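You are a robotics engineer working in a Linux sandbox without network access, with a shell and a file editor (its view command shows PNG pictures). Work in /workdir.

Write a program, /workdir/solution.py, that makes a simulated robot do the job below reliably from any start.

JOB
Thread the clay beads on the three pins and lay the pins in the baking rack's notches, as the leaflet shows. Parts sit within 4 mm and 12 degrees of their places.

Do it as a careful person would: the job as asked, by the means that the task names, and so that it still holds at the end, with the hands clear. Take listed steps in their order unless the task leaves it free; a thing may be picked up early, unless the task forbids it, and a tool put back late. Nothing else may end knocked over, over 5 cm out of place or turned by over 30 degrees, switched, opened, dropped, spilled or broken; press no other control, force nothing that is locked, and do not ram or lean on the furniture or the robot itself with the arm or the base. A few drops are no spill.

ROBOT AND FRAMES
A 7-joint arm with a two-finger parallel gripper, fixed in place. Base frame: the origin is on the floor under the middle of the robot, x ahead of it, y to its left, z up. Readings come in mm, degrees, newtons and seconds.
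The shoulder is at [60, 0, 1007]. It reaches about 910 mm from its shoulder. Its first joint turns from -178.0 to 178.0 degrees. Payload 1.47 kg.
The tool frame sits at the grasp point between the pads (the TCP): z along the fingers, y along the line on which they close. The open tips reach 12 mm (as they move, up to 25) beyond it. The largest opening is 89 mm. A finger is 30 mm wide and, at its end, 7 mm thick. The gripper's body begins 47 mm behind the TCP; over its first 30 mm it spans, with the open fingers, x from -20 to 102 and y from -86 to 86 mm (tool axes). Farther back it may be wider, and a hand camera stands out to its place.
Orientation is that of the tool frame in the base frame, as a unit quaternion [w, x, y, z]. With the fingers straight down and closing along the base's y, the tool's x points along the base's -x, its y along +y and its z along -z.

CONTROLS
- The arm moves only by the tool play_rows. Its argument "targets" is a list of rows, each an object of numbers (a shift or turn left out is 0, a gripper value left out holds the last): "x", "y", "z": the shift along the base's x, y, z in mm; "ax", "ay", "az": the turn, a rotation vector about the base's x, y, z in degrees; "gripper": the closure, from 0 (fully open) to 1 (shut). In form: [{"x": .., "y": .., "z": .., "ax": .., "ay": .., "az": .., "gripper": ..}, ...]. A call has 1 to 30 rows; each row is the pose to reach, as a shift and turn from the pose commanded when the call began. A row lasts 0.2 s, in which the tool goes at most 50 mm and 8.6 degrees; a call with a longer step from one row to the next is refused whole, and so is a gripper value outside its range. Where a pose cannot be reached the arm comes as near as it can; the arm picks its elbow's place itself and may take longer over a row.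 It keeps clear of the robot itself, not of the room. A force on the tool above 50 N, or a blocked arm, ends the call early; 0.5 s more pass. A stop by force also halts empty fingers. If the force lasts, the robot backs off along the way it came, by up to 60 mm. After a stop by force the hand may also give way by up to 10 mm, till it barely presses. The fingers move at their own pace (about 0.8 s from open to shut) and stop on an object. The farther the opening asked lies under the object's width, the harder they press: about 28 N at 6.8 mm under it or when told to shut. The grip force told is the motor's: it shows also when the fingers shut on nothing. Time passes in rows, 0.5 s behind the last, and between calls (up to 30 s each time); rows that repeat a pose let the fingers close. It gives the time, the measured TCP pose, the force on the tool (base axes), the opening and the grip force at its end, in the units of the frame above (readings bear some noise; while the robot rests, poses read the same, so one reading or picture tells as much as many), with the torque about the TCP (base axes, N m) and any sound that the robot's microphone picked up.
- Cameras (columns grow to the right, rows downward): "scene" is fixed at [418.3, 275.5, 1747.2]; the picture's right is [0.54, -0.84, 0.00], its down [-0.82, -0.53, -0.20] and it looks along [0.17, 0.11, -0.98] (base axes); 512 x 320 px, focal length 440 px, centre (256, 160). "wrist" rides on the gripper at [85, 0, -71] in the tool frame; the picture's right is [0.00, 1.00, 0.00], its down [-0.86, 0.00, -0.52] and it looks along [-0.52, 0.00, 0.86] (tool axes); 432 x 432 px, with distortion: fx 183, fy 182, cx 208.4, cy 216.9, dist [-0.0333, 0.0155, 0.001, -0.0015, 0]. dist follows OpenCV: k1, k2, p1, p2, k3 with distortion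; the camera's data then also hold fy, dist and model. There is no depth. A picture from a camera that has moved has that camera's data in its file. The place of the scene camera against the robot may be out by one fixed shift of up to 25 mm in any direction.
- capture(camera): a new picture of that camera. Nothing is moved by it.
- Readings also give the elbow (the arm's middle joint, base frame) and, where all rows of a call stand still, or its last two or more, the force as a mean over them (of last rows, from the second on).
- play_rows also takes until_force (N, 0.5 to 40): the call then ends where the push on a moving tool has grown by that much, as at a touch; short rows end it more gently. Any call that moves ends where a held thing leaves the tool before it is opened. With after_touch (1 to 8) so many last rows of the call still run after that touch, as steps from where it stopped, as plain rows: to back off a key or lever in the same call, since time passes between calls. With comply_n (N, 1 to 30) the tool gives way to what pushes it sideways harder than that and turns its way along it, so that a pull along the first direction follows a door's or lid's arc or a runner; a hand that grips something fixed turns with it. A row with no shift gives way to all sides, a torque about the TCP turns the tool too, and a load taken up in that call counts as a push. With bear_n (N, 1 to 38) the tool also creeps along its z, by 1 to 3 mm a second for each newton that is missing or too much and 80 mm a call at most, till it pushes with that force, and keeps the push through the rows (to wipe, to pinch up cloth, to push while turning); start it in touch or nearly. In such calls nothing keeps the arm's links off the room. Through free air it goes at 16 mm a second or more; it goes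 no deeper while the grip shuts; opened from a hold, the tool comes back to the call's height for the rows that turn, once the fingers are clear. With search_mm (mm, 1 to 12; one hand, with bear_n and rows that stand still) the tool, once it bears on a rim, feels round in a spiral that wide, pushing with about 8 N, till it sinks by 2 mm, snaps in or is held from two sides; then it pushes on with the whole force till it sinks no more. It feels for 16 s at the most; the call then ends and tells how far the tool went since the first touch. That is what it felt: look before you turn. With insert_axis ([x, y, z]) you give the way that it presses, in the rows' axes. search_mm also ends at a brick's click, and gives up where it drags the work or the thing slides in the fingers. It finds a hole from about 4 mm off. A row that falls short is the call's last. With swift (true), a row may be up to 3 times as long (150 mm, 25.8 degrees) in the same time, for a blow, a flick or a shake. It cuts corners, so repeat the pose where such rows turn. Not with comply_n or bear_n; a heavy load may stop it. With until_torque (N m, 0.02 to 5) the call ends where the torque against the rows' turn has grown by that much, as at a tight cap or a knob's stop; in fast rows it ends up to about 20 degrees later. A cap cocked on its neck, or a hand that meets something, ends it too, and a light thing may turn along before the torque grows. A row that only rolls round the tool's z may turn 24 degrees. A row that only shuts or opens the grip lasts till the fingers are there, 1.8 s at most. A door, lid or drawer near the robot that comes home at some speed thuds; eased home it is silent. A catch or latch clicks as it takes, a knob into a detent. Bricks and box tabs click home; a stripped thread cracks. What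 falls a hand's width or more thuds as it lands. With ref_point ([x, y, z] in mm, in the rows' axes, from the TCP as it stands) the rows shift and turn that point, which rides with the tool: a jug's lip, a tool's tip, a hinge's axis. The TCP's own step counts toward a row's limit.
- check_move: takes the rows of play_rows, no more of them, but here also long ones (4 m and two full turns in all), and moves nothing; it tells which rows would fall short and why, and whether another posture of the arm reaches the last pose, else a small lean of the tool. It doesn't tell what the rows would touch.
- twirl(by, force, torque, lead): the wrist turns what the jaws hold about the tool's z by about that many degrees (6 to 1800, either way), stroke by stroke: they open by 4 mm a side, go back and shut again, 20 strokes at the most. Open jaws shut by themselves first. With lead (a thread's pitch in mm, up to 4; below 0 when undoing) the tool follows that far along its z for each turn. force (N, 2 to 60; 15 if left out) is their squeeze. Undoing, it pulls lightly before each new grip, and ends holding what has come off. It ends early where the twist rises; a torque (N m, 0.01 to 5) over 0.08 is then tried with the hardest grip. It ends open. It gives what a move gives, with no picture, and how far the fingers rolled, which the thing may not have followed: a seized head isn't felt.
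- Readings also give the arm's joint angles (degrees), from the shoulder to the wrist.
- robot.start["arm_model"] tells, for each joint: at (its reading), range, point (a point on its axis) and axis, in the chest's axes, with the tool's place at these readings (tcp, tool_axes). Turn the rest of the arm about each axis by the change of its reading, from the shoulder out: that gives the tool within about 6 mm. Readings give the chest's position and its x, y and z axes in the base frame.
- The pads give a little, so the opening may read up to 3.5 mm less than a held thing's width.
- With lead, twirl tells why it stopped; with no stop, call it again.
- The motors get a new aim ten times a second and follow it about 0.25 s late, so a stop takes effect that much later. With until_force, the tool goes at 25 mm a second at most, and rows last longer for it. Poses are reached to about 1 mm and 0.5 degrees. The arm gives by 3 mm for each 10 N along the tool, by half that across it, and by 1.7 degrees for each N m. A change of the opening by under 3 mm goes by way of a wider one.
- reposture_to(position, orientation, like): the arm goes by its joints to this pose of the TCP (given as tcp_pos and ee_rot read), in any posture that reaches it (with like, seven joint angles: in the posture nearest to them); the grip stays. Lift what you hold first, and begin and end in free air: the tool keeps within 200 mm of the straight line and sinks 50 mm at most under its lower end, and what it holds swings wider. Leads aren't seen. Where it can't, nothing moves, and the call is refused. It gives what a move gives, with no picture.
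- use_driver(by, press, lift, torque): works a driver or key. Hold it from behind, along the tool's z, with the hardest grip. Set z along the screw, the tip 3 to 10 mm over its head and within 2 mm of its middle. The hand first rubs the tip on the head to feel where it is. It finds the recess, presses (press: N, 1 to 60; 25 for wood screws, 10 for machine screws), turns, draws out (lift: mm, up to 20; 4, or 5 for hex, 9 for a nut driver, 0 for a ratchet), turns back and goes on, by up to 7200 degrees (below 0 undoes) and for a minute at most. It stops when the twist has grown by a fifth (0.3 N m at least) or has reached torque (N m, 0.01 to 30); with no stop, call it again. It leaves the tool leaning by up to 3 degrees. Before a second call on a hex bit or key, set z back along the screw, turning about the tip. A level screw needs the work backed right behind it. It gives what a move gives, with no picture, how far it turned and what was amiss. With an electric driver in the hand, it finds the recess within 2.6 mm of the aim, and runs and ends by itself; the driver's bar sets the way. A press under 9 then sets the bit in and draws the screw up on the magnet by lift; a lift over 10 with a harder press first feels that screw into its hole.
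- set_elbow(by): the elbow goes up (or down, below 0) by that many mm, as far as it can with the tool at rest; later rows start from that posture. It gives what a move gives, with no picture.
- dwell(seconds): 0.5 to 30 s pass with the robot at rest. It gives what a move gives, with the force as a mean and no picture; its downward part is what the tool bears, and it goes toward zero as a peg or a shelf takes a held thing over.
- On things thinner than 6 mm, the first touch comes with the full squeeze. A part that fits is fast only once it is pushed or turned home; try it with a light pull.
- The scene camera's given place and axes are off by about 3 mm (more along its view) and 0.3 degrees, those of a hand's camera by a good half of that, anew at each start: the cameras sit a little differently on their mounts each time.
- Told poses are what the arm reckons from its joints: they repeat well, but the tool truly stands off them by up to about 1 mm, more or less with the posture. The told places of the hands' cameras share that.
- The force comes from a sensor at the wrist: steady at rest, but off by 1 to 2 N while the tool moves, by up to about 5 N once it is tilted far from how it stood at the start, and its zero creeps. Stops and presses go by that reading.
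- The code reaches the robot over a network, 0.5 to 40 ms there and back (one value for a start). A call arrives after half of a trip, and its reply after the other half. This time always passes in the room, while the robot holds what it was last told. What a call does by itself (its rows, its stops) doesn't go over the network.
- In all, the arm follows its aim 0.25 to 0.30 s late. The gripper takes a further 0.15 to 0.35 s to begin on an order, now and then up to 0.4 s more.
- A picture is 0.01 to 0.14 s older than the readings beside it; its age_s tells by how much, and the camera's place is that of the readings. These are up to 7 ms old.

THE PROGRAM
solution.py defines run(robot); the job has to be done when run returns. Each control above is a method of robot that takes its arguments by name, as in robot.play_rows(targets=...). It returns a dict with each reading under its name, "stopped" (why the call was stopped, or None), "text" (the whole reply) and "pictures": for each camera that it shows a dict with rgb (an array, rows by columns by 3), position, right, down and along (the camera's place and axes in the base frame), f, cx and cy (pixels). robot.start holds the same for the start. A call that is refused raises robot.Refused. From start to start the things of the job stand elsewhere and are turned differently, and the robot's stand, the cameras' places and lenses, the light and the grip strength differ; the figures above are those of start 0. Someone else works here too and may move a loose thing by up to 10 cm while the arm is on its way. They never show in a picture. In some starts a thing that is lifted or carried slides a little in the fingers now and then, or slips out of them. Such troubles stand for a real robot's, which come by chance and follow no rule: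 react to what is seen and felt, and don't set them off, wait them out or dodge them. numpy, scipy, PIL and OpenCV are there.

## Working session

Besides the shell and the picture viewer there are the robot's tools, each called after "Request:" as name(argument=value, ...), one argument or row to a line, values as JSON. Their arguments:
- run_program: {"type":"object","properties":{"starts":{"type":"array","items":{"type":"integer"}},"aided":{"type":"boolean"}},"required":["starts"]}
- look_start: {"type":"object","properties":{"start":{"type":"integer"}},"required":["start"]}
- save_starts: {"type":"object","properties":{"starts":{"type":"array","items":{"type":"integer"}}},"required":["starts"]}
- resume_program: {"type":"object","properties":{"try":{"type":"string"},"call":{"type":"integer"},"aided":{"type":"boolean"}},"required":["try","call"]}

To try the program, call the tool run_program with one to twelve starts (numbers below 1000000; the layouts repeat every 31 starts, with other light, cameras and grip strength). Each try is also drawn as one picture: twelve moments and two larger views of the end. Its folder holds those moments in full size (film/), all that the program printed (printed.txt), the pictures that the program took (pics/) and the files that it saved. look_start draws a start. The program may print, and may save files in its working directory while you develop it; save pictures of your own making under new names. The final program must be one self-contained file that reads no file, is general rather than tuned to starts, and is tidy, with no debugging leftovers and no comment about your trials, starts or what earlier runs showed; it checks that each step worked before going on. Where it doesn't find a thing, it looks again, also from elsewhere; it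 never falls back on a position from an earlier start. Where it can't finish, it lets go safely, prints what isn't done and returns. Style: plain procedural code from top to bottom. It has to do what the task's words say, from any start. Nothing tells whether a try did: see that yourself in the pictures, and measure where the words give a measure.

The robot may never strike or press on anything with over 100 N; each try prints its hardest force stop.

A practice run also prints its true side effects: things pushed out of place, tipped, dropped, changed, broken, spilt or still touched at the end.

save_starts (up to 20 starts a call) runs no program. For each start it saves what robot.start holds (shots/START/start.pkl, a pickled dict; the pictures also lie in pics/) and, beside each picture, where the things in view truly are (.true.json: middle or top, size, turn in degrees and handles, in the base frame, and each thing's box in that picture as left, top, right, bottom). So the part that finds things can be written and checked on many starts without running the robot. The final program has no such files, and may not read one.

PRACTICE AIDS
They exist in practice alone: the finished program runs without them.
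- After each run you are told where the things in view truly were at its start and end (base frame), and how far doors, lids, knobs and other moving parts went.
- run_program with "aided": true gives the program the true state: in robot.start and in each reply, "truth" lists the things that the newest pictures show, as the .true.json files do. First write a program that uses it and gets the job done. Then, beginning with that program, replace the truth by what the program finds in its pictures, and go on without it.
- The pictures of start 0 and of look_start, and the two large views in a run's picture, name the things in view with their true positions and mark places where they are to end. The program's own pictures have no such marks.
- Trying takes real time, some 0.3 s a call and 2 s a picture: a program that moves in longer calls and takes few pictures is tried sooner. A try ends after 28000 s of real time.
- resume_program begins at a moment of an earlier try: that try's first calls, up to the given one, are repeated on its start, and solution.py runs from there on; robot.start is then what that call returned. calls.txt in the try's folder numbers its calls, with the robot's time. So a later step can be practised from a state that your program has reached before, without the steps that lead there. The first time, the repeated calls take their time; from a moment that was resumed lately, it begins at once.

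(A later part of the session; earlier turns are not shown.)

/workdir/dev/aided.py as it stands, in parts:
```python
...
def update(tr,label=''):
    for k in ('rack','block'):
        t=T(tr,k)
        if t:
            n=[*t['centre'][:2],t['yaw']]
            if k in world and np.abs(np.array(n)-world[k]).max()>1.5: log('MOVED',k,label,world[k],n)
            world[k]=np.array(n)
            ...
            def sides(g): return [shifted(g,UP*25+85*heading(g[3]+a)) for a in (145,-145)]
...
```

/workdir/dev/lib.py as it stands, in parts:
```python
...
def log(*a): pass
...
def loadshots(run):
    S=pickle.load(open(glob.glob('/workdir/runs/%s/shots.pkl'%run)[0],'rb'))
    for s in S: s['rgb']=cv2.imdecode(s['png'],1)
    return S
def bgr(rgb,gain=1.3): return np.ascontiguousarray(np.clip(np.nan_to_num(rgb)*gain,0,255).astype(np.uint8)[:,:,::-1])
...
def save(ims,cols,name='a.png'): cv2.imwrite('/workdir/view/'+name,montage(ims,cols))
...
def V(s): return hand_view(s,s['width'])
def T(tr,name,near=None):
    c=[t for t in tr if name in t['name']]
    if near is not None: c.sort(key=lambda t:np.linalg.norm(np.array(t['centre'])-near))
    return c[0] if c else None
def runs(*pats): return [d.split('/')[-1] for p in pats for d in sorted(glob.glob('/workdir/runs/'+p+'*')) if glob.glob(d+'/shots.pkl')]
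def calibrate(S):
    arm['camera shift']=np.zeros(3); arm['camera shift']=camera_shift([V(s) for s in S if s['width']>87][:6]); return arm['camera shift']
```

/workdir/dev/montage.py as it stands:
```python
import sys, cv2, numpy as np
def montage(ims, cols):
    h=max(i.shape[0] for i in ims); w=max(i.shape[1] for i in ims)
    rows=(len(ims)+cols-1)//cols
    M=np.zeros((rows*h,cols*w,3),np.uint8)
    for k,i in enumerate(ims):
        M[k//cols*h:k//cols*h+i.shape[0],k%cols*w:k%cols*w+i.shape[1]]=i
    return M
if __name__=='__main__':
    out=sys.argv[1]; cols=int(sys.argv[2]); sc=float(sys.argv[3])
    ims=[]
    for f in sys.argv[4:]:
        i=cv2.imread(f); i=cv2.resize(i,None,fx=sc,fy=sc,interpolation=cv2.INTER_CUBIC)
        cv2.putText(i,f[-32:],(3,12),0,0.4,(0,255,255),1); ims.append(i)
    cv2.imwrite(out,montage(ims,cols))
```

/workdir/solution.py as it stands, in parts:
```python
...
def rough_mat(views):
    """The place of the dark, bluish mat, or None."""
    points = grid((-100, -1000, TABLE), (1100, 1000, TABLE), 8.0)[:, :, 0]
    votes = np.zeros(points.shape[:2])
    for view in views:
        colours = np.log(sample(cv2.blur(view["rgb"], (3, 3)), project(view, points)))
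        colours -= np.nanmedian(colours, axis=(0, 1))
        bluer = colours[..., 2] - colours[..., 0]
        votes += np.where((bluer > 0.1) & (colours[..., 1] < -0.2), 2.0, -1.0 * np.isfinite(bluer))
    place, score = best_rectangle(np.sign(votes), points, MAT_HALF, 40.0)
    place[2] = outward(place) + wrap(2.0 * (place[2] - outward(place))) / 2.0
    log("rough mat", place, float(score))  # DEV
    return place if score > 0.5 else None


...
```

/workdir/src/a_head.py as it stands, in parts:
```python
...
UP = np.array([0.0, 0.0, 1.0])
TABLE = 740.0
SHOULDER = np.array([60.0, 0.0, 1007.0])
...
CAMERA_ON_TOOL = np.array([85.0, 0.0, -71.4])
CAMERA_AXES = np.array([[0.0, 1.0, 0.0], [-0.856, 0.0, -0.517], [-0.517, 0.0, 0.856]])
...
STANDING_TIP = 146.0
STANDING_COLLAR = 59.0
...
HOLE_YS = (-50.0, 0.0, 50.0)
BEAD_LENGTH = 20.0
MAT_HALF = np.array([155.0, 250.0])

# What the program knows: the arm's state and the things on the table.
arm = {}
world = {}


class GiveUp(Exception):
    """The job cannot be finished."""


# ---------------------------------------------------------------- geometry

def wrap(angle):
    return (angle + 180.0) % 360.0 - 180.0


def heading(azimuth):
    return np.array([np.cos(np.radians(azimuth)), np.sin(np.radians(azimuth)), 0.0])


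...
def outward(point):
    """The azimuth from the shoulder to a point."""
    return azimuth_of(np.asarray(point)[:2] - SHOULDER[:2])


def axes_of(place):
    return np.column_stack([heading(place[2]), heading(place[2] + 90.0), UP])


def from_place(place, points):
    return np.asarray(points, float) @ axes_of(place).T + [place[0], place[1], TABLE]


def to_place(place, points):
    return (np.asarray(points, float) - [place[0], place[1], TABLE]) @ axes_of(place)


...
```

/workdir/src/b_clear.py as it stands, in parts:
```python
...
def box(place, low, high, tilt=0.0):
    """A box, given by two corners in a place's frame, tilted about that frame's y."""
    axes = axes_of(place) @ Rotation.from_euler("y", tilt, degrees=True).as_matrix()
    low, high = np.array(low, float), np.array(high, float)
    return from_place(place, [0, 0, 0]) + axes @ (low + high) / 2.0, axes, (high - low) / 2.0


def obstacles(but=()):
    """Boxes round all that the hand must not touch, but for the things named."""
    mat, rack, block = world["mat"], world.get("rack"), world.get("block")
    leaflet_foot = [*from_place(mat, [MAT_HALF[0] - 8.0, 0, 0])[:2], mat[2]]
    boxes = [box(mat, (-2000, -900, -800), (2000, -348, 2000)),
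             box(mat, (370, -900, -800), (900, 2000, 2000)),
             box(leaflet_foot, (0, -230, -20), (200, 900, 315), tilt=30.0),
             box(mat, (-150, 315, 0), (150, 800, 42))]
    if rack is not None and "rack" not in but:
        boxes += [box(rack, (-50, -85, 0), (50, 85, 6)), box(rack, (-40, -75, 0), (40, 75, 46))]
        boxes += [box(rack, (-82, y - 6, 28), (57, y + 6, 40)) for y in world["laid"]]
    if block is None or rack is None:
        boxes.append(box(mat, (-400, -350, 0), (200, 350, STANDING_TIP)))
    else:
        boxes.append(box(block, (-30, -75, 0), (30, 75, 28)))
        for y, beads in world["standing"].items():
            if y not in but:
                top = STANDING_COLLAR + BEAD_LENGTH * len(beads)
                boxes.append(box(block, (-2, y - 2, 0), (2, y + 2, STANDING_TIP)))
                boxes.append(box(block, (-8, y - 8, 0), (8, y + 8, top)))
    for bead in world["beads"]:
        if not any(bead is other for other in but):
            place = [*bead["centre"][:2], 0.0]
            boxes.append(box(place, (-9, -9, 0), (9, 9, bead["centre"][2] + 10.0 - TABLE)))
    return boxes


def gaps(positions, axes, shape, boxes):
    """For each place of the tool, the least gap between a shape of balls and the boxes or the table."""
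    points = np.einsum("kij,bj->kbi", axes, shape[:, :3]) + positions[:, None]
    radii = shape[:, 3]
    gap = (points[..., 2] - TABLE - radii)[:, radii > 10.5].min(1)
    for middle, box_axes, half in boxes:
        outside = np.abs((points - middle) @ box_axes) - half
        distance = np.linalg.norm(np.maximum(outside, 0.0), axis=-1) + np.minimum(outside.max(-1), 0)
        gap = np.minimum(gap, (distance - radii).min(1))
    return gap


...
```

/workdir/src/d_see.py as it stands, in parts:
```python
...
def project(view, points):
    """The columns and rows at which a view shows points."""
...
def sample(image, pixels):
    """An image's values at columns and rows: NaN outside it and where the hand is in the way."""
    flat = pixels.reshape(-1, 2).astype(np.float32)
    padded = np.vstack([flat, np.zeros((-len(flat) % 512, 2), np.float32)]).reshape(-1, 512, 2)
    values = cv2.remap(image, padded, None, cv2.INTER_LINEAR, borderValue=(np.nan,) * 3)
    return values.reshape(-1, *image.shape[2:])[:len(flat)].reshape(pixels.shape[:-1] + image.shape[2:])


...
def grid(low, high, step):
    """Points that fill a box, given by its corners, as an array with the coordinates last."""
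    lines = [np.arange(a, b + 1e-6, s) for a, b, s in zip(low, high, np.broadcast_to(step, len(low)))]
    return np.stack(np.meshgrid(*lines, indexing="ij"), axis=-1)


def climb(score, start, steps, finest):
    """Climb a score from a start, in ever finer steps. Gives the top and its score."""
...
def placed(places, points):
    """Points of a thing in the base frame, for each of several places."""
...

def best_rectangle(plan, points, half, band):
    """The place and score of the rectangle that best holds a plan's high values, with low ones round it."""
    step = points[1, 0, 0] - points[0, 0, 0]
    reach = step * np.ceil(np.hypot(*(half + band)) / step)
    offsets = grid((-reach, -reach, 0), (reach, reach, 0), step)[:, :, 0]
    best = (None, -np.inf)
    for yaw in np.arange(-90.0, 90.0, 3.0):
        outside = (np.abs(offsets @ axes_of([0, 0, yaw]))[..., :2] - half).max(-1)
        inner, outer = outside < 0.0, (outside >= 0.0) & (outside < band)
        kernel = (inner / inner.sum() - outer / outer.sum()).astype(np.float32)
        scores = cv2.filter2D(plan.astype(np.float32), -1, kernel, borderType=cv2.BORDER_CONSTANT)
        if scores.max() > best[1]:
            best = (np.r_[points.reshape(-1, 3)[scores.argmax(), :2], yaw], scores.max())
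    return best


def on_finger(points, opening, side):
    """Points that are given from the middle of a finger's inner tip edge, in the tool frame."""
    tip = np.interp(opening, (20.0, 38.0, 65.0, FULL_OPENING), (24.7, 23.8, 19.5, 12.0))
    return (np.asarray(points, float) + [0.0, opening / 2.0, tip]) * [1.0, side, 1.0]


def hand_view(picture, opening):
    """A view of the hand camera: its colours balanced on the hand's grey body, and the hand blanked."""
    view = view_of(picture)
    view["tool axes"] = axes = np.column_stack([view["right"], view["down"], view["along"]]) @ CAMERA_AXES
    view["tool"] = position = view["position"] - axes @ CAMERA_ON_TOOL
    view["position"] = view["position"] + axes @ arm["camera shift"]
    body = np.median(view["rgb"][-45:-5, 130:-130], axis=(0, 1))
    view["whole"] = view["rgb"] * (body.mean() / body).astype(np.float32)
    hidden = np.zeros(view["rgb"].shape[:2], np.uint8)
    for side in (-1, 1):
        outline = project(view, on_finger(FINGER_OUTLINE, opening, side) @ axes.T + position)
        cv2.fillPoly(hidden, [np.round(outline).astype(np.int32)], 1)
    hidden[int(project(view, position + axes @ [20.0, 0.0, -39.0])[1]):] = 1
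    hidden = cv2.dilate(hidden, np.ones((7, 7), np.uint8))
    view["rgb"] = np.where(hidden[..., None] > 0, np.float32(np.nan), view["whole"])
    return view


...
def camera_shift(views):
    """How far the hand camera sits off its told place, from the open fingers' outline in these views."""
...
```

```bash
cd /workdir && python - <<'E'
s=open('src/a_head.py').read()
s=s.replace('''MAT_HALF = np.array([155.0, 250.0])
''','''MAT_HALF = np.array([155.0, 250.0])
BLOCK_HALF = np.array([30.0, 75.0])
BLOCK_TOP = 28.0
LABEL_HALF = np.array([30.0, 5.5])
LABEL_Y = -75.0
RACK_FLOOR = 6.0
LEAFLET_HALF_WIDTH = 210.0
LEAFLET_LEAN = 30.0

# Colours as (hue, spread of the hue, saturation). White goes by its brightness.
TINTS = {"red": (3, 13, 0.5), "orange": (25, 10, 0.6), "yellow": (45, 11, 0.55), "green": (118, 30, 0.33),
         "blue": (219, 20, 0.5), "purple": (266, 22, 0.38), "wood": (31, 14, 0.4)}
''')
open('src/a_head.py','w').write(s)

s=open('src/b_clear.py').read()
a=s.index('def obstacles'); b=s.index('def gaps')
s=s[:a]+'''def room_boxes():
    """Boxes for the walls, the leaflet and the other kit on the table."""
    mat = world["mat"]
    leaflet = world.get("leaflet", [*from_place(mat, [70, 0, 0])[:2], mat[2]])
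    return [box(mat, (-2000, -900, -800), (2000, -348, 2000)),
            box(mat, (370, -900, -800), (900, 2000, 2000)),
            box(leaflet, (-3, -LEAFLET_HALF_WIDTH - 4, -20), (200, 900, 315), tilt=LEAFLET_LEAN),
            box(mat, (-150, 325, 0), (150, 800, 42))]


def rack_boxes(rack):
    boxes = [box(rack, (-50, -85, 0), (50, 85, RACK_FLOOR)), box(rack, (-40, -75, 0), (40, 75, 46))]
    return boxes + [box(rack, (-82, y - 6, 28), (57, y + 6, 40)) for y in world["laid"]]


def block_boxes(block, but=()):
    boxes = [box(block, (*-BLOCK_HALF, 0), (*BLOCK_HALF, BLOCK_TOP))]
    for y, beads in world["standing"].items():
        if y not in but:
            top = STANDING_COLLAR + BEAD_LENGTH * len(beads)
            boxes += [box(block, (-2, y - 2, 0), (2, y + 2, STANDING_TIP)), box(block, (-8, y - 8, 0), (8, y + 8, top))]
    return boxes


def obstacles(but=()):
    """Boxes round all that the hand must not touch, but for the things named."""
    if "block" not in world or "rack" not in world:
        return room_boxes() + [box(world["mat"], (-400, -350, 0), (200, 350, STANDING_TIP))]
    boxes = room_boxes() + block_boxes(world["block"], but) + ([] if "rack" in but else rack_boxes(world["rack"]))
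    for bead in world["beads"]:
        if not any(bead is other for other in but):
            boxes.append(box([*bead["centre"][:2], 0.0], (-9, -9, 0), (9, 9, BEAD_LENGTH)))
    return boxes


'''+s[b:]
open('src/b_clear.py','w').write(s)

s=open('src/d_see.py').read()
a=s.index('def best_rectangle'); b=s.index('def on_finger')
s=s[:a]+'''def tinted(view, colour):
    """How much each pixel of a view has of a colour: 0 to 1, or for white a measure of its brightness."""
    if colour == "white":
        return np.log(view["rgb"].min(-1)) / 0.35
    hue, spread, saturation = TINTS[colour]
    hsv = view["hsv"]
    share = np.minimum(hsv[..., 1] / saturation, 1.0) * np.exp(-(wrap(hsv[..., 0] - hue) / spread) ** 2)
    return np.where(np.isnan(view["rgb"][..., 0]), np.float32(np.nan), share)


def hidden(view, points, boxes):
    """Which points lie behind or in one of these boxes, seen from a view."""
    behind = np.zeros(points.shape[:-1], bool)
    for middle, axes, half in boxes:
        start = (view["position"] - middle) @ axes
        sight = (points - view["position"]) @ axes + 1e-9
        cuts = np.stack([(-half - start) / sight, (half - start) / sight])
        enters, leaves = cuts.min(0).max(-1), cuts.max(0).min(-1)
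        behind |= (enters < leaves) & (enters < 0.995) & (leaves > 0.0)
    return behind


def best_rectangles(plan, points, half, band, count=1):
    """The places and scores of rectangles that best hold a plan's high values, with low ones round them."""
    step = points[1, 0, 0] - points[0, 0, 0]
    reach = step * np.ceil(np.hypot(*(half + band)) / step)
    offsets = grid((-reach, -reach, 0), (reach, reach, 0), step)[:, :, 0]
    yaws, scores = np.arange(-90.0, 90.0, 4.0), []
    for yaw in yaws:
        outside = (np.abs(offsets @ axes_of([0, 0, yaw]))[..., :2] - half).max(-1)
        inner, outer = outside < 0.0, (outside >= 0.0) & (outside < band)
        kernel = (inner / inner.sum() - outer / outer.sum()).astype(np.float32)
        scores.append(cv2.filter2D(plan.astype(np.float32), -1, kernel, borderType=cv2.BORDER_CONSTANT))
    turns, scores, found = np.argmax(scores, axis=0), np.max(scores, axis=0), []
    for _ in range(count):
        top = np.unravel_index(scores.argmax(), scores.shape)
        found.append((np.r_[points[top][:2], yaws[turns[top]]], float(scores[top])))
        scores[np.linalg.norm(points - points[top], axis=-1) < half.max()] = -np.inf
    return found


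def pieces(corners, longest):
    """A line through corners, cut into pieces: an array of their two ends."""
    corners = np.array(corners, float)
    cuts = [np.linspace(a, b, 1 + int(np.ceil(np.linalg.norm(b - a) / longest))) for a, b in zip(corners, corners[1:])]
    return np.vstack([np.stack([cut[:-1], cut[1:]], axis=1) for cut in cuts])


def rim(half, height, longest, middle=(0.0, 0.0)):
    """The pieces of a level rectangle."""
    signs = ((-1, -1), (1, -1), (1, 1), (-1, 1), (-1, -1))
    return pieces([(*(middle + np.multiply(half, sign)), height) for sign in signs], longest)


def edge_score(views, place, edges, width, boxes=()):
    """A score for places near this one: the mean contrast across a thing's edges, so many pixels to each side."""
    shares = np.linspace(0.12, 0.88, 5)[:, None]
    points = edges[:, None, 0] * (1.0 - shares) + edges[:, None, 1] * shares
    probes = []
    for view in views:
        pixels = project(view, from_place(place, points))
        run = pixels[:, -1] - pixels[:, 0]
        length = np.linalg.norm(run, axis=1)
        image = np.sqrt(view["rgb"] / np.nanmedian(view["rgb"][::8, ::8]))
        clear = np.isfinite(sample(image, pixels)).all((1, 2)) & (length > 3.0)
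        clear &= ~hidden(view, from_place(place, points), boxes).any(1)
        if clear.any():
            across = (run[:, ::-1] * [-1, 1])[clear] / length[clear, None]
            probes.append((view, cv2.GaussianBlur(image, (0, 0), 0.5 * width), points[clear], width * across[:, None]))

    def score(places):
        contrasts = [np.zeros((len(places), 0))]
        for view, image, shown, across in probes:
            pixels = project(view, placed(places, shown.reshape(-1, 3))).reshape(len(places), -1, 5, 2)
            steps = np.nan_to_num(sample(image, pixels + across) - sample(image, pixels - across)).mean(2)
            contrasts.append(np.tanh(np.linalg.norm(steps, axis=-1) / 0.4))
        contrasts = np.hstack(contrasts)
        return contrasts.sum(1) / max(contrasts.shape[1], 0.3 * len(edges))

    return score


def fit_edges(views, place, edges, boxes_at, widths):
    """Fit a thing's edges, ever finer. Gives its place and how much that stands out from places beside it."""
    for width in widths:
        score = edge_score(views, place, edges, width, boxes_at(place))
        place, top = climb(score, place, np.array([1.0, 1.0, 0.8]) * width, 0.12 * width)
    beside = place + 5.0 * np.array([heading(place[2] + turn) for turn in (45, 135, 225, 315)])
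    return place, 1.0 - score(beside).mean() / max(top, 1e-6)


'''+s[b:]
s=s.replace('''    hidden = np.zeros(view["rgb"].shape[:2], np.uint8)''','''    view["hsv"] = cv2.cvtColor(cv2.GaussianBlur(view["whole"], (0, 0), 0.6), cv2.COLOR_RGB2HSV)
    hand = np.zeros(view["rgb"].shape[:2], np.uint8)''').replace('cv2.fillPoly(hidden,','cv2.fillPoly(hand,').replace('    hidden[int(','    hand[int(').replace('hidden = cv2.dilate(hidden,','hand = cv2.dilate(hand,').replace('np.where(hidden[..., None]','np.where(hand[..., None]')
open('src/d_see.py','w').write(s)
E
cat > src/e_mat.py <<'E'


# ---------------------------------------------------------------- finding the mat, the leaflet, the block and the rack

def rough_mat(views):
    """The place of the dark, bluish mat, or None."""
    points = grid((-100, -1000, TABLE), (1100, 1000, TABLE), 8.0)[:, :, 0]
    votes = np.zeros(points.shape[:2])
    for view in views:
        colours = np.log(sample(cv2.blur(view["rgb"], (3, 3)), project(view, points)))
        colours -= np.nanmedian(colours, axis=(0, 1))
        bluer = colours[..., 2] - colours[..., 0]
        votes += np.where((bluer > 0.1) & (colours[..., 1] < -0.2), 2.0, -1.0 * np.isfinite(bluer))
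    place, score = best_rectangles(np.sign(votes), points, MAT_HALF, 40.0)[0]
    place[2] = outward(place) + wrap(2.0 * (place[2] - outward(place))) / 2.0
    log("rough mat", place, score)  # DEV
    return place if score > 0.5 else None


def fit_outline(views, place, points, darker, spans):
    """Fit an outline whose points have a darker side, searching within ever smaller spans."""
    images = [np.log(view["rgb"][..., 0]) for view in views]
    for span in spans:
        trials = place + grid((-1, -1, -1), (1, 1, 1), (1 / 6, 1 / 6, 0.5)).reshape(-1, 3) * [span, span, min(span / 8.0, 3.0)]
        bright, dark = (placed(trials, points + way * span / 5.0 * darker) for way in (-1, 1))
        steps = [sample(image, project(view, bright)) - sample(image, project(view, dark))
                 for view, image in zip(views, images)]
        scores = np.nansum(np.clip(steps, 0.0, 0.7), axis=(0, 2))
        place = trials[scores >= scores.max() - 0.03 * np.ptp(scores)].mean(0)
    return place


def fit_mat(views, place):
    """The mat's place, from its near edge and its sides."""
    x, y = MAT_HALF
    points = np.vstack([np.linspace((-x, -y, 0), (-x, y, 0), 30), np.linspace((-x, -y, 0), (x, -y, 0), 30),
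                        np.linspace((-x, y, 0), (x / 2.0, y, 0), 30)])
    darker = np.repeat([(1, 0, 0), (0, 1, 0), (0, -1, 0)], 30, axis=0)
    return fit_outline(views, place, points, darker, (48.0, 20.0, 10.0))


def fit_leaflet(views):
    """The place of the middle of the white leaflet's foot, which is at the far side of the mat."""
    y, rise = LEAFLET_HALF_WIDTH, np.array([np.sin(np.radians(LEAFLET_LEAN)), 0.0, np.cos(np.radians(LEAFLET_LEAN))])
    side = np.outer(np.linspace(5.0, 130.0, 20), rise)
    points = np.vstack([np.linspace((0, -y, 0), (0, y, 0), 30), side + (0, -y, 0), side + (0, y, 0)])
    darker = np.repeat([-rise, (0, -1, 0), (0, 1, 0)], (30, 20, 20), axis=0)
    guess = np.r_[from_place(world["mat"], [130, 20, 0])[:2], world["mat"][2]]
    return fit_outline(views, guess, points, darker, (96.0, 40.0, 20.0, 10.0))


def table_points(height, step):
    """A grid over the part of the table where the job's things may be."""
    corners = from_place(world["mat"], grid((-425, -350, height), (370, 325, height), (795, 675, 1)).reshape(-1, 3))
    points = grid(corners.min(0), corners.max(0), step)[:, :, 0]
    return points, np.abs(to_place(world["mat"], points)[..., :2] - [-27.0, -12.0]).__lt__([398.0, 338.0]).all(-1)


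def plan_of(views, colour, height, step):
    """A map of a colour at a height over the table, and its points."""
    points, inside = table_points(height, step)
    shares = np.array([np.where(hidden(view, points, room_boxes()[2:3]), np.nan,
                                sample(tinted(view, colour), project(view, points))) for view in views])
    return np.nansum(shares, axis=0) / np.maximum(np.isfinite(shares).sum(0), 1) * inside, points


def fit_block(views, place, widths=(2.0, 1.2)):
    edges = np.vstack([rim(BLOCK_HALF, BLOCK_TOP, 20.0), rim(BLOCK_HALF, 0.0, 50.0)])
    return fit_edges(views, place, edges, block_boxes, widths)


def rough_block(views):
    """The place of the wooden block, up to half a turn, or None."""
    plan, points = plan_of(views, "wood", BLOCK_TOP - 6.0, 4.0)
    place, score = best_rectangles(plan, points, BLOCK_HALF, 12.0)[0]
    log("rough block", place, score)  # DEV
    return fit_block(views, place, (4.0, 2.0, 1.2))[0] if score > 0.35 else None


def rack_walls(rack):
    walls = [box(rack, (x - 1.2, -75, 0), (x + 1.2, 75, 45)) for x in (-38.5, 38.5)]
    return walls + [box(rack, (-82, y - 10, 24), (36, y + 10, 42)) for y in world["laid"]]


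def fit_rack(views, place, widths=(2.0, 1.2)):
    edges = [rim((50.0, 85.0), RACK_FLOOR, 22.0), rim(LABEL_HALF, RACK_FLOOR, 15.0, (0.0, LABEL_Y))]
    for x in (-40.0, -37.0, 37.0, 40.0):
        edges += [pieces([(x, a, 46), (x, b, 46)], 18.0) for a, b in ((-75, -57.5), (-42.5, -7.5), (7.5, 42.5), (57.5, 75))]
        edges += [pieces([(x, -75, 46), (x, -75, RACK_FLOOR), (x, 75, RACK_FLOOR), (x, 75, 46)], 50.0)]
    return fit_edges(views, place, np.vstack(edges), rack_walls, widths)


def rough_rack(views):
    """The place of the rack, which its red label gives away, or None."""
    plan, points = plan_of(views, "red", RACK_FLOOR, 2.5)
    fits = []
    for label, score in best_rectangles(plan, points, LABEL_HALF, 7.0, count=3):
        for yaw in (label[2], label[2] + 180.0) if score > 0.12 else ():
            fits.append(fit_rack(views, np.r_[label[:2] - LABEL_Y * heading(yaw + 90.0)[:2], yaw], (3.0, 2.0, 1.2)))
            log("rough rack", score, *fits[-1])  # DEV
    place, quality = max(fits, key=lambda fit: fit[1], default=(None, 0.0))
    return place if quality > 0.3 else None
E
sed -i 's/np.abs(to_place(world\["mat"\], points)\[..., :2\] - \[-27.0, -12.0\]).__lt__(\[398.0, 338.0\]).all(-1)/(np.abs(to_place(world["mat"], points)[..., :2] - [-27.0, -12.0]) < [398.0, 338.0]).all(-1)/' src/e_mat.py
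cat > dev/e1.py <<'E'
exec(open('/workdir/dev/lib.py').read())
import time
def place(t): return np.array([*t['centre'][:2],t['yaw']])
def diff(p,t,sym=360): return None if p is None else np.r_[p[:2]-t[:2],(p[2]-t[2]+sym/2)%sym-sym/2]
for r in runs(*sys.argv[1:]):
    S=loadshots(r); d=calibrate(S); W=[V(s) for s in S[:5]]; tr=sum([s['truth'] for s in S[:5]],[])
    world.clear(); world.update(laid=[],beads=[],standing={y:[] for y in HOLE_YS}); t0=time.time()
    world['mat']=fit_mat(W[:1],S[0]['world']['mat']); m1=world['mat']; l1=fit_leaflet(W[:1])
    world['mat']=fit_mat(W,world['mat']); world['leaflet']=fit_leaflet(W); t1=time.time()
    L=T(sum([s['truth'] for s in S],[]),'bead leaflet'); lt=np.r_[np.array(L['centre'][:2])-96.5*heading(L['yaw']+90)[:2],L['yaw']+90]
    sc=[]; log=lambda *a: sc.append(round(a[-1],2))
    b=rough_block(W); t2=time.time(); k=rough_rack(W); t3=time.time()
    print(r,'mat1',m1-world['mat'],'leaf',diff(l1,lt),diff(world['leaflet'],lt),'block',diff(b,place(T(tr,'block')),180),'rack',diff(k,place(T(tr,'rack'))),sc,np.round([t1-t0,t2-t1,t3-t2],1))
E
python dev/e1.py 013 2>&1 | sed 's/np.float[0-9]*//g'
```

```text
013_start12 mat1 [ 1.   0.  -0.4] leaf [ 1.4  5.2 -0. ] [0.6 2.4 0.4] block [-0.3  1.3  0.3] rack [ 1.3  1.2 -0.1] [0.62, (0.27), (0.36), (0.11), (0.1), (0.1), (0.22)] [0.3 0.3 1.9]
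013_start19 mat1 [1.2 1.7 0. ] leaf [-1.1 -0.6 -0. ] [-0.8 -0.8 -0.1] block [-0.7 -0.8 -0.6] rack [-1.3  0.2 -0. ] [0.62, (0.27), (0.36), (0.15), (0.25), (0.17), (0.16)] [0.3 0.3 1.7]
013_start22 mat1 [ 1.7 -0.8  0. ] leaf [-0.9  0.4  0. ] [-0.9  0.1  0. ] block [-0.9 -1.1  0.1] rack [-0.8 -1.3 -0.3] [0.65, (0.24), (0.37), (0.18), (0.13), (0.12), (0.11)] [0.4 0.3 1.5]
013_start23 mat1 [0.8 1.7 0. ] leaf [ 1.2  0.8 -0.1] [ 0.9  0.6 -0. ] block [-0.9 -1.5 -0. ] rack [0.9 0.8 0. ] [0.63, (0.39), (0.35), (0.18), (0.18), (0.11), (0.16)] [0.4 0.2 1.2]
013_start29 mat1 [0.  0.  0.1] leaf [ 2.4  0.5 -0.1] [ 2.3  0.5 -0.2] block [ 0.2 -1.8 -0.4] rack [  82.2 -307.    -0.4] [0.64, (0.47), (0.24), (0.5), (0.21), (0.15), (0.21)] [0.4 0.4 1.8]
013_start4 mat1 [1.1 2.8 0.1] leaf [ 1.7 -0.4  0.1] [ 0.  95.3  0.2] block [ 0.3 -2.  -0.1] rack [-0.2 -2.6 -0.3] [0.62, (0.42), (0.32), (0.41), (0.36), (0.36), (0.13)] [0.3 0.2 1.2]
```

```bash
cd /workdir && cat >> dev/lib.py <<'E'
def draw(im,view,place,edges,col,sc=1,off=(0,0)):
    for a,b in (project(view,from_place(place,edges))-off+0.5)*sc-0.5:
        if np.abs([a,b]).max()<3000: cv2.line(im,tuple((a*16).astype(int).tolist()),tuple((b*16).astype(int).tolist()),col,1,cv2.LINE_AA,4)
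    return im
def place(t): return np.array([*t['centre'][:2],t['yaw']])
def diff(p,t,sym=360): return None if p is None else np.r_[p[:2]-t[:2],(p[2]-t[2]+sym/2)%sym-sym/2]
E
python - <<'E'
exec(open('dev/lib.py').read())
S=loadshots('013_start4'); calibrate(S); W=[V(s) for s in S[:5]]
world.update(laid=[],beads=[],standing={y:[] for y in HOLE_YS}); world['mat']=fit_mat(W,S[0]['world']['mat']); l=fit_leaflet(W)
E=pieces([(153,-210,265),(0,-210,0),(0,210,0),(153,210,265)],20)
ims=[draw(bgr(v['whole']),v,l,E,(0,0,255))[:330] for v in W[:4]]
S=loadshots('013_start29'); calibrate(S); W=[V(s) for s in S[:5]]
ims+=[bgr(v['whole'])[:330] for v in W[1:]]
save(ims,4)
E
```

```text
(no output)
```

View /workdir/view/a.png

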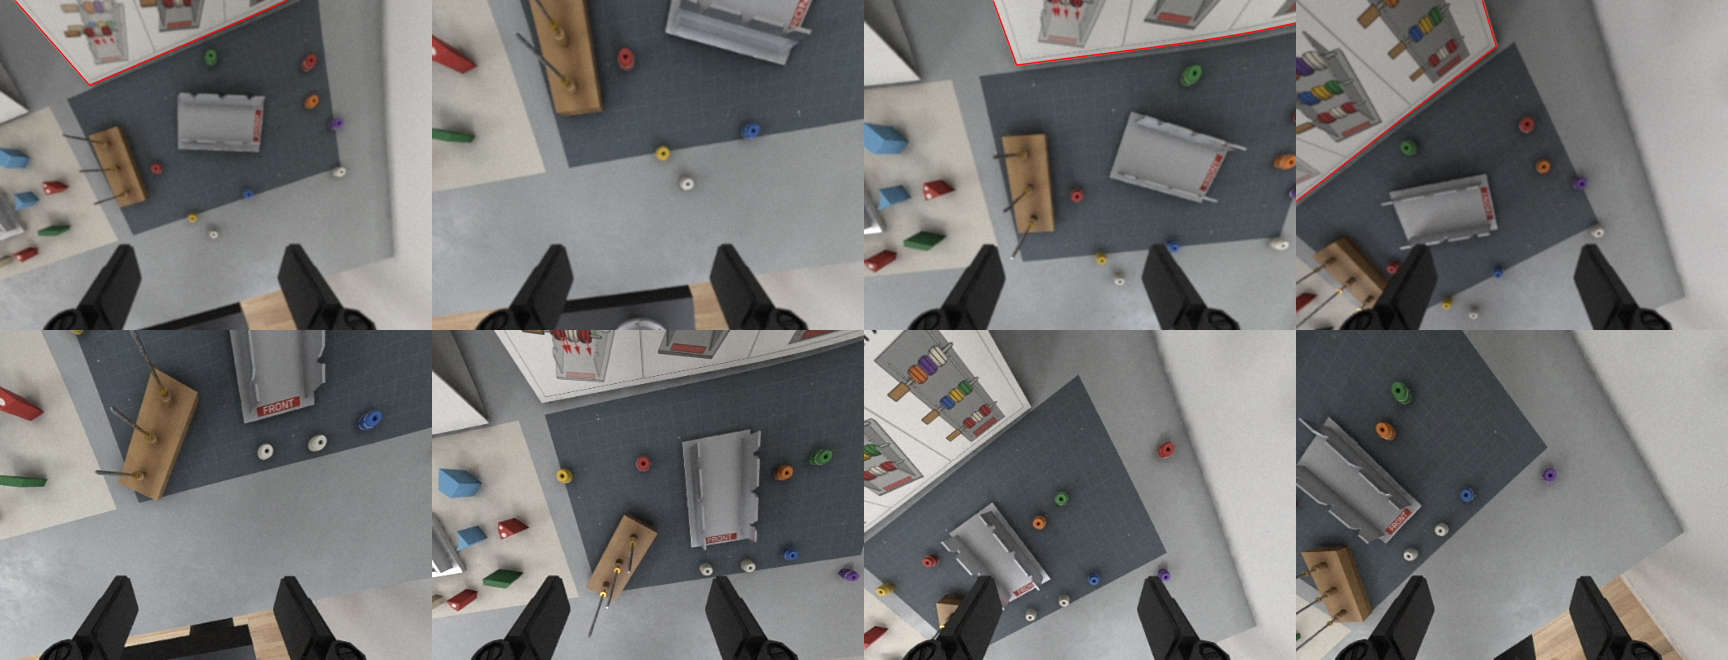

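```bash
cd /workdir && python - <<'E'
s=open('src/e_mat.py').read()
a=s.index('    for span in spans:'); b=s.index('def fit_mat')
s=s[:a]+'''    for span in spans:
        offsets = grid((-1, -1, -1), (1, 1, 1), (0.1, 0.1, 0.5)).reshape(-1, 3)
        trials = place + offsets * [span, span, min(span / 10.0, 3.0)]
        bright, dark = (placed(trials, points + way * max(span / 8.0, 2.5) * darker) for way in (-1, 1))
        steps = [sample(image, project(view, bright)) - sample(image, project(view, dark))
                 for view, image in zip(views, images)]
        place = trials[np.nansum(np.clip(steps, -0.1, 0.6), axis=(0, 2)).argmax()]
    return place


'''+s[b:]
s=s.replace('(48.0, 20.0, 10.0)','(50.0, 10.0)').replace('(96.0, 40.0, 20.0, 10.0)','(100.0, 30.0, 10.0)')
s=s.replace("return place if quality > 0.3 else None","return place if quality > 0.05 else None")
open('src/e_mat.py','w').write(s)
s=open('src/d_see.py').read()
s=s.replace("return place, 1.0 - score(beside).mean() / max(top, 1e-6)","return place, top - score(beside).mean()")
open('src/d_see.py','w').write(s)
E
cat > src/f_beads.py <<'E'


# ---------------------------------------------------------------- finding beads

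def rings(view, centres, radii):
    """The pixels of rings round points, square to the line of sight: [point, ring, way round, 2]."""
    sight = centres - view["position"]
    across = np.cross(sight, view["down"])
    upward = np.cross(sight, across)
    middle = project(view, centres)
    spokes = [project(view, centres + way / np.linalg.norm(way, axis=1, keepdims=True)) - middle
              for way in (across, upward)]
    turns = np.radians(np.arange(0.0, 360.0, 22.5))[:, None]
    circle = spokes[0][:, None] * np.cos(turns) + spokes[1][:, None] * np.sin(turns)
    return middle[:, None, None] + np.reshape(radii, (-1, 1, 1)) * circle[:, None]


def ball_score(view, tint, centres):
    """How well a tint fills a bead's outline at these points, and ends there, on all sides."""
    values = sample(tint, rings(view, centres, (5.5, 8.0, 13.0, 15.5)))
    steps = np.sort(np.nan_to_num(np.minimum(values[:, :2].mean(1) - values[:, 2:].mean(1), 1.0)), axis=1)
    return 0.5 * steps[:, 2:6].mean(1) + 0.5 * steps.mean(1)


def hole_depth(view, centre):
    """How much darker the middle of a bead's top is than the rest of it: near 0 if there is no hole."""
    tops = centre + grid((-2.5, -2.5, 10), (2.5, 2.5, 10), 0.5).reshape(-1, 3)
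    around = np.array([5.8 * heading(turn) for turn in range(0, 360, 45)])
    light = np.log(view["rgb"].max(-1))
    ring = np.sort(sample(light, project(view, tops[:, None] + around)), axis=1)[:, 1]
    depths = np.nan_to_num(ring - sample(light, project(view, tops)))
    return depths.max(), tops[depths.argmax()] - 10.0 * UP


def in_sight(view, points):
    """Which points on the table a view shows well enough to find a bead there."""
    sight = points - view["position"]
    steep = -sight[:, 2] > 0.68 * np.linalg.norm(sight, axis=1)
    shown = np.isfinite(sample(view["rgb"][..., 0], project(view, points)))
    return steep & shown & ~hidden(view, points, room_boxes()[:3] + block_boxes(world["block"]) + rack_boxes(world["rack"]))


def beads_in(view):
    """The beads that a view shows on the table."""
    points, inside = table_points(BEAD_LENGTH / 2.0, 3.0)
    points = points[inside]
    points = points[in_sight(view, points)]
    pixels, found = project(view, points), []
    for colour in ("red", "orange", "yellow", "green", "blue", "purple", "white"):
        tint = tinted(view, colour)
        filled = np.nan_to_num(tint, nan=float(np.nanmedian(tint)))
        likely = cv2.GaussianBlur(filled, (0, 0), 4.0) - cv2.GaussianBlur(filled, (0, 0), 14.0)
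        centres = points[sample(likely, pixels) > 0.1]
        scores = ball_score(view, tint, centres) if len(centres) else np.zeros(0)
        while scores.max(initial=0.0) > 0.2:
            near = np.linalg.norm(centres - centres[scores.argmax()], axis=1) < 15.0
            weights = np.maximum(scores[near] - 0.75 * scores.max(), 0.0)
            centre = weights @ centres[near] / weights.sum()
            hole, under_hole = hole_depth(view, centre)
            sight = view["position"] - centre
            found.append({"colour": colour, "centre": centre, "score": scores.max(), "hole": hole, "by hole": under_hole,
                          "slant": np.degrees(np.arccos(sight[2] / np.linalg.norm(sight))), "range": np.linalg.norm(sight)})
            scores[near] = 0.0
    return found
E
python dev/e1.py 013 2>&1 | sed 's/np.float[0-9]*//g' | cut -c1-220
cat > dev/e2.py <<'E'
exec(open('/workdir/dev/lib.py').read())
import time
TP={};FP={};MISS=[];tt=[]
for r in runs(*sys.argv[1:]):
    S=loadshots(r); d=calibrate(S)
    world.clear(); world.update(S[5]['world']); leaf=fit_leaflet([V(s) for s in S[:5]])
    for i,s in enumerate(S):
        if not s['label'].split()[0] in('rest','survey','hover','rack','missed'): continue
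        world.update(s['world']); world['leaflet']=leaf
        for k in('rack','block'):
            t=T(s['truth'],k); world[k]=place(t) if t else s['world'].get(k,S[5]['world'][k])
        v=V(s); t0=time.time(); F=beads_in(v); tt.append(time.time()-t0)
        B=[t for t in s['truth'] if 'clay bead' in t['name'] and t['centre'][2]<752]
        for f in F:
            m=[t for t in B if f['colour'] in t['name'] and np.linalg.norm(f['centre']-t['centre'])<8]
            if m: TP.setdefault(f['colour'],[]).append((f['score'],f['hole'],f['slant'],np.linalg.norm(f['centre']-m[0]['centre']),np.linalg.norm(f['by hole']-m[0]['centre']))); m[0]['hit']=1
            else: FP.setdefault(f['colour'],[]).append((f['score'],f['hole'],r[4:],i,to_place(world['mat'],f['centre'])[:2].round(),[t['name'].split()[0] for t in B if np.linalg.norm(f['centre']-t['centre'])<15]))
        for t in B:
            c=np.array([t['centre']])
            if 'hit' not in t and in_sight(v,c)[0] and np.isfinite(sample(v['rgb'],rings(v,c,(13,)))).all(): MISS.append((r[4:],i,t['name'].split()[0],project(v,c)[0].round()))
np.set_printoptions(precision=2)
print('time',np.mean(tt))
for k,a in TP.items():
    a=np.array(a); print(k,len(a),'score',np.percentile(a[:,0],[0,2,10,50]),'hole',np.percentile(a[:,1],[0,2,10,50]),'err',np.percentile(a[:,3],[50,90,100]),'byhole',np.percentile(a[:,4],[50,90,100]))
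for k,a in FP.items():
    print('FP',k,len(a))
    for f in sorted(a,key=lambda f:-f[0]-min(f[1],.4))[:5]: print('   %.2f %.2f'%f[:2],*f[2:])
print('MISS',len(MISS),*MISS[:12],sep='\n ')
E
python dev/e2.py 013
```

```text
013_start12 mat1 [0. 1. 0.] leaf [ 0.5  5.7 -0.5] [0.5 3.7 0. ] block [-0.3  1.3  0.4] rack [ 1.3  1.2 -0.1] [0.63, (0.05), (0.19), (0.01), (0.01), (0.02), (0.02)] [0.7 0.2 1.3]
013_start19 mat1 [1. 2. 0.] leaf [-1.5  1.  -0.5] [-1.5 -1.   0. ] block [-0.7 -1.  -0.4] rack [-1.3  0.2  0. ] [0.62, (0.04), (0.16), (0.02), (0.02), (0.02), (0.03)] [0.6 0.2 1.2]
013_start22 mat1 [1. 0. 0.] leaf [-2.5 -0.   0. ] [-1.5 -0.   0. ] block [-1.  -1.   0.1] rack [-0.8 -1.3 -0.3] [0.65, (0.04), (0.19), (0.02), (0.02), (0.02), (0.01)] [0.6 0.2 1.3]
013_start23 mat1 [1. 1. 0.] leaf [-0.5 -0.3  0. ] [0.5 0.7 0. ] block [-0.9 -1.5 -0. ] rack [0.9 0.8 0. ] [0.63, (0.17), (0.05), (0.02), (0.01), (0.01), (0.01)] [0.6 0.2 1.1]
013_start29 mat1 [ 0. -1.  0.] leaf [-9.5 -4.7  0.5] [ 1.5  0.3 -0.5] block [ 0.3 -1.9 -0.4] rack [-0.9 -0.4 -0.1] [0.65, (0.25), (0.04), (0.02), (0.01), (0.02), (0.02)] [0.6 0.2 1.1]
013_start4 mat1 [1. 3. 0.] leaf [ 1.5 -1.   0. ] [ 0.5 -2.   0. ] block [ 0.3 -2.1 -0.3] rack [-0.1 -2.4 -0.3] [0.62, (0.19), (0.05), (0.02), (0.01), (0.01), (0.01)] [0.6 0.2 2.3]
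time 0.42604350566864013
red 84 score [0.27 0.45 0.73 0.89] hole [0.25 0.29 0.47 1.06] err [1.46 3.89 7.23] byhole [2.32 4.33 7.96]
orange 30 score [0.23 0.24 0.74 0.84] hole [0.32 0.34 0.4  0.97] err [1.01 2.65 5.33] byhole [1.82 3.52 6.68]
yellow 35 score [0.24 0.29 0.62 0.85] hole [0.   0.18 0.46 1.1 ] err [1.39 3.4  7.11] byhole [2.19 3.6  7.29]
green 43 score [0.21 0.22 0.36 0.86] hole [0.   0.   0.66 1.37] err [1.33 4.15 6.95] byhole [ 1.98  5.41 10.48]
blue 45 score [0.34 0.53 0.58 0.66] hole [0.25 0.26 0.54 1.07] err [1.55 3.07 4.95] byhole [2.45 4.02 7.4 ]
purple 32 score [0.22 0.56 0.81 0.88] hole [0.44 0.49 0.62 1.04] err [1.17 2.6  3.67] byhole [2.11 3.65 5.7 ]
white 79 score [0.37 0.44 0.82 1.  ] hole [-0.25 -0.09  0.11  1.17] err [1.86 3.66 6.58] byhole [1.73 3.21 9.94]
FP white 854
   0.76 0.18 start19 1 [-131. -151.] ['white']
   0.67 0.25 start19 2 [-43.  88.] []
   0.69 0.22 start29 5 [ 157. -116.] []
   0.72 0.08 start12 71 [159. -85.] []
   0.86 -0.07 start19 3 [-40.   0.] []
FP green 2
   0.38 1.22 start12 1 [ -59. -156.] ['green']
   0.24 -0.03 start12 11 [ -66. -155.] ['green']
FP red 25
   0.36 0.21 start29 1 [-80.  32.] []
   0.34 0.20 start29 17 [-79.  30.] []
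   0.31 0.20 start19 2 [-42.  28.] []
   0.32 0.19 start29 63 [-80.  26.] []
   0.37 0.13 start29 1 [-80.  -7.] []
FP yellow 2
   0.49 0.05 start4 3 [-154.   89.] ['yellow']
   0.38 -0.12 start23 11 [63. 76.] ['yellow']
MISS
 2
 ('start12', 65, 'white', array([206., 265.]))
 ('start4', 2, 'white', array([254., 279.]))
```

```bash
cd /workdir && cat > dev/e3.py <<'E'
exec(open('/workdir/dev/lib.py').read())
from scipy.optimize import least_squares
np.set_printoptions(precision=2)
OUT={}
for r in runs(*sys.argv[1:]):
    S=loadshots(r); d=calibrate(S).copy(); obs=[]
    for s in S:
        v=V(s); light=cv2.GaussianBlur(np.log(v['rgb'].max(-1)),(0,0),1.0)
        for t in s['truth']:
            c=np.array(t['centre'])
            if 'clay bead' in t['name'] and c[2]<752 and t['tilt']<5:
                w=v['position']-c
                if w[2]/np.linalg.norm(w)<0.8: continue
                tops=c+grid((-6,-6,10),(6,6,10),0.25).reshape(-1,3); around=np.array([5.8*heading(a) for a in range(0,360,45)])
                dep=np.nan_to_num(np.sort(sample(light,project(v,tops[:,None]+around)),1)[:,:5].mean(1)-sample(light,project(v,tops)),nan=-1)
                if dep.max()>0.4 and dep.min()>-0.999:
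                    wt=np.maximum(dep-0.6*dep.max(),0); p=wt@tops/wt.sum(); px=project(v,p)
                    R=v['tool axes']; obs.append((R.T@(c+UP*10-v['tool']),px,np.linalg.norm(w)))
    if len(obs)<25: continue
    P=np.array([o[0] for o in obs]); px=np.array([o[1] for o in obs]); rg=np.array([o[2] for o in obs])
    def res(x):
        A=CAMERA_AXES@Rotation.from_rotvec(x[3:6],degrees=True).as_matrix().T
        c=dict(v,position=CAMERA_ON_TOOL+x[:3],right=A[0],down=A[1],along=A[2]); c['f']=v['f']*(1+x[6]/100); c['fy']=v['fy']*(1+x[6]/100)
        return np.r_[((project(c,P)-px)*rg[:,None]/183).ravel(),x[6]*W6]
    W6=1e3; f=least_squares(res,np.zeros(7),loss='soft_l1'); 
    f3=least_squares(lambda x:res(np.r_[x,0,0,0,0]),np.zeros(3),loss='soft_l1')
    W6=0; g=least_squares(res,np.zeros(7),loss='soft_l1')
    rms=lambda x:np.median(np.abs(x))*1.48
    print(r,len(obs),'finger',d,'pnp3',f3.x,'%.2f'%rms(f3.fun),'pnp6',f.x[:6],'%.2f'%rms(f.fun),'f%',g.x[[0,2,6]],'%.2f'%rms(g.fun),'none %.2f'%rms(res(np.zeros(7))))
E
python dev/e3.py 008 011_start0 013
```

```text
008_start0 26 finger [-2.25  0.31  1.62] pnp3 [-1.3   1.45 -1.  ] 0.94 pnp6 [ 1.25 -0.88 -0.64 -0.39 -0.5  -0.26] 0.60 f% [ 4.39 -5.28  2.13] 0.38 none 2.75
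008_start2 41 finger [-0.22 -0.16  0.94] pnp3 [ 0.14 -0.12 -2.41] 0.46 pnp6 [ 1.04  0.36 -2.37  0.04 -0.18  0.24] 0.44 f% [ 0.78 -1.63 -0.38] 0.44 none 1.50
008_start6 32 finger [ 0.03 -0.03  0.59] pnp3 [ 1.14  0.06 -3.12] 0.47 pnp6 [ 0.45  0.71 -3.33  0.1   0.17  0.12] 0.47 f% [ 0.83 -4.38  0.54] 0.47 none 1.75
008_start9 35 finger [-2.75  1.72  2.31] pnp3 [-1.07  1.29 -0.54] 0.75 pnp6 [-2.31  2.07 -0.83  0.24  0.23 -0.22] 0.57 f% [-2.73  0.33 -0.61] 0.43 none 2.24
011_start0 55 finger [-2.28  0.31  1.62] pnp3 [-0.99  1.75 -0.62] 0.87 pnp6 [-2.42 -0.16 -0.23 -0.29  0.18 -0.28] 0.51 f% [-1.36 -2.82  1.15] 0.51 none 2.74
013_start12 71 finger [-0.19  2.62  0.25] pnp3 [ 1.32  4.11 -2.96] 0.67 pnp6 [ 1.    2.29 -2.65 -0.38  0.06 -0.  ] 0.48 f% [ 1.   -2.64 -0.  ] 0.48 none 4.08
013_start19 42 finger [-1.5  -2.16  5.28] pnp3 [ 0.82 -2.38  1.73] 0.57 pnp6 [ 0.2  -3.03  1.74 -0.12  0.13 -0.09] 0.56 f% [0.36 1.32 0.23] 0.53 none 3.04
013_start22 38 finger [-0.5  -1.34  0.5 ] pnp3 [ 0.86 -1.83 -3.05] 0.41 pnp6 [ 0.61 -1.02 -3.14  0.16  0.04  0.04] 0.39 f% [ 1.29 -4.48  0.68] 0.35 none 2.40
013_start23 60 finger [-3.56 -0.25  6.53] pnp3 [-1.94  0.19  3.58] 0.53 pnp6 [-2.52  1.05  3.38  0.13  0.13  0.13] 0.40 f% [-2.16  2.59  0.4 ] 0.39 none 1.59
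013_start29 48 finger [-2.12  1.94  2.5 ] pnp3 [-0.8   1.38 -1.14] 0.49 pnp6 [-0.06  1.84 -1.05  0.08 -0.14 -0.01] 0.48 f% [ 0.19 -2.24  0.59] 0.55 none 2.04
013_start4 34 finger [-3.5  -0.59  3.06] pnp3 [-2.64 -2.42 -0.82] 0.59 pnp6 [-3.13 -3.36 -0.56 -0.23  0.1  -0.03] 0.51 f% [-2.4  -1.7   0.57] 0.52 none 4.55
```

```bash
cd /workdir && cat > dev/e4.py <<'E'
exec(open('/workdir/dev/lib.py').read())
from scipy.optimize import least_squares
np.set_printoptions(precision=2)
ALL=[]
for r in runs(*sys.argv[1:]):
    S=loadshots(r); d=calibrate(S).copy(); A=[];b=[];lab=[]
    for s in S:
        if s['label'].split()[0] not in('rest','survey','rack','side','hover','block','laid'): continue
        v=V(s); world.update(s['world'])
        for k,fit,h in(('block',fit_block,26),('rack',fit_rack,20)):
            t=T(s['truth'],k)
            if not t: continue
            c=np.r_[t['centre'][:2],TABLE+h]; w=c-v['position']
            if -w[2]/np.linalg.norm(w)<0.75 or not np.isfinite(sample(v['rgb'],project(v,from_place(place(t),[(x,y,h) for x in(-30,30) for y in(-70,70)])))).all(): continue
            p,q=fit([v],place(t))
            if q<0.12: continue
            J=(np.eye(3)-np.outer(w,UP)/w[2])[:2]@v['tool axes']
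            A.append(np.hstack([J,np.eye(2)*(k=='block'),np.eye(2)*(k=='rack')])); b.append(p[:2]-c[:2]); lab.append((k,s['label'].split()[0]))
    if len(A)<15: continue
    A=np.vstack(A); b=np.hstack(b)
    f=least_squares(lambda x:np.r_[A@x-b,x[3:]*1.0],np.zeros(7),loss='soft_l1',f_scale=.5)
    print(r,len(lab),'finger',d,'excess',f.x[:3],'offs',f.x[3:],'rms %.2f -> %.2f'%(np.sqrt(np.mean(b**2)),np.median(np.abs(f.fun))*1.48)); ALL.append(f.x[:3])
print(np.mean(ALL,0),np.std(ALL,0))
E
python dev/e4.py 008 011_start0 013
```

```text
008_start0 23 finger [-2.25  0.31  1.62] excess [ 0.32 -1.18  1.99] offs [-0.07 -0.01  0.14 -1.02] rms 1.49 -> 0.97
008_start2 19 finger [-0.22 -0.16  0.94] excess [-0.39  0.04  3.62] offs [ 0.13 -0.03  0.3   0.01] rms 1.11 -> 0.31
008_start6 22 finger [ 0.03 -0.03  0.59] excess [-0.8   0.65  3.63] offs [-0.1   0.17  0.46 -0.05] rms 1.36 -> 0.63
008_start9 15 finger [-2.75  1.72  2.31] excess [-0.71  0.78  3.09] offs [-0.32 -0.06 -0.23 -0.25] rms 1.16 -> 0.33
011_start0 23 finger [-2.28  0.31  1.62] excess [-0.77 -1.32  1.4 ] offs [1.04 0.31 0.29 0.16] rms 1.35 -> 0.69
013_start12 16 finger [-0.19  2.62  0.25] excess [-0.85 -1.51  2.17] offs [ 0.36 -0.09 -0.26 -0.68] rms 1.46 -> 0.60
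013_start19 33 finger [-1.5  -2.16  5.28] excess [-1.97 -0.37  3.68] offs [ 0.11 -0.05 -0.58 -0.27] rms 1.54 -> 0.59
013_start22 29 finger [-0.5  -1.34  0.5 ] excess [-1.11 -0.47  4.2 ] offs [-0.31 -0.18 -0.59 -0.6 ] rms 1.11 -> 0.27
013_start29 24 finger [-2.12  1.94  2.5 ] excess [-0.25  0.5   3.32] offs [ 0.36 -0.38 -0.1   0.56] rms 1.23 -> 0.55
[-0.73 -0.32  3.01] [0.59 0.83 0.89]
```

```bash
cd /workdir && python - <<'E'
exec(open('dev/lib.py').read())
np.set_printoptions(precision=2)
R=['008_start2','008_start6','013_start12','013_start19','013_start23','013_start29']
W=[[V(s) for s in loadshots(r)[:6] if s['width']>87] for r in R]
base=np.array([camera_shift(w) for w in W])
for dy,dz in((0.8,-1.2),(1.0,-1.4),(1.2,-1.6),(1.2,-2.2)):
    FINGER_EDGES=[((15,2,dz),(15,5,dz),10,(0,0,1.0)),((10,dy,dz),(-12,dy,dz),10,(0,-0.8,0)),((-15,dy,-4),(-15,dy,-30),10,(0,-0.8,0)),((13,9,-18),(13,9,-35),10,(0,0.6,0))]
    d=np.array([camera_shift(w) for w in W])-base; print(dy,dz,d.mean(0),d.std(0))
ims=[]
for r in R:
    S=loadshots(r); calibrate(S); side=[s for s in S if s['label'].startswith('side')]
    for s in (side[0],side[1],side[4],side[11]):
        v=V(s); t=T(s['truth'],'baking pin',v['tool']+v['tool axes']@[60,0,60]); pins=[t for t in s['truth'] if 'baking pin' in t['name'] and t['tilt']<5]
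        w=s['world']; hole=min(w['standing'],key=lambda y:np.linalg.norm(from_place(w['block'],[0,y,0])[:2]-SHOULDER[:2]))
        c=project(v,from_place(w['block'],[0,hole,115])).round().astype(int)
        ims.append(cv2.resize(bgr(v['whole'][c[1]-32:c[1]+32,c[0]-32:c[0]+32],1.6),None,fx=3,fy=3,interpolation=cv2.INTER_CUBIC))
    for s in (side[0],side[4],side[6],side[11]):
        v=V(s); ims.append(cv2.resize(bgr(v['whole'][240:292,183:235],2.2),(192,192),interpolation=cv2.INTER_CUBIC))
save(ims,8)
E
```

```text
0.8 -1.2 [ 0.56 -0.01 -2.05] [0.02 0.02 0.11]
1.0 -1.4 [ 1.21  0.09 -2.9 ] [0.57 0.11 0.38]
1.2 -1.6 [ 2.44  0.05 -4.1 ] [0.17 0.12 0.16]
1.2 -2.2 [ 2.43  0.06 -4.65] [0.2  0.11 0.15]
```

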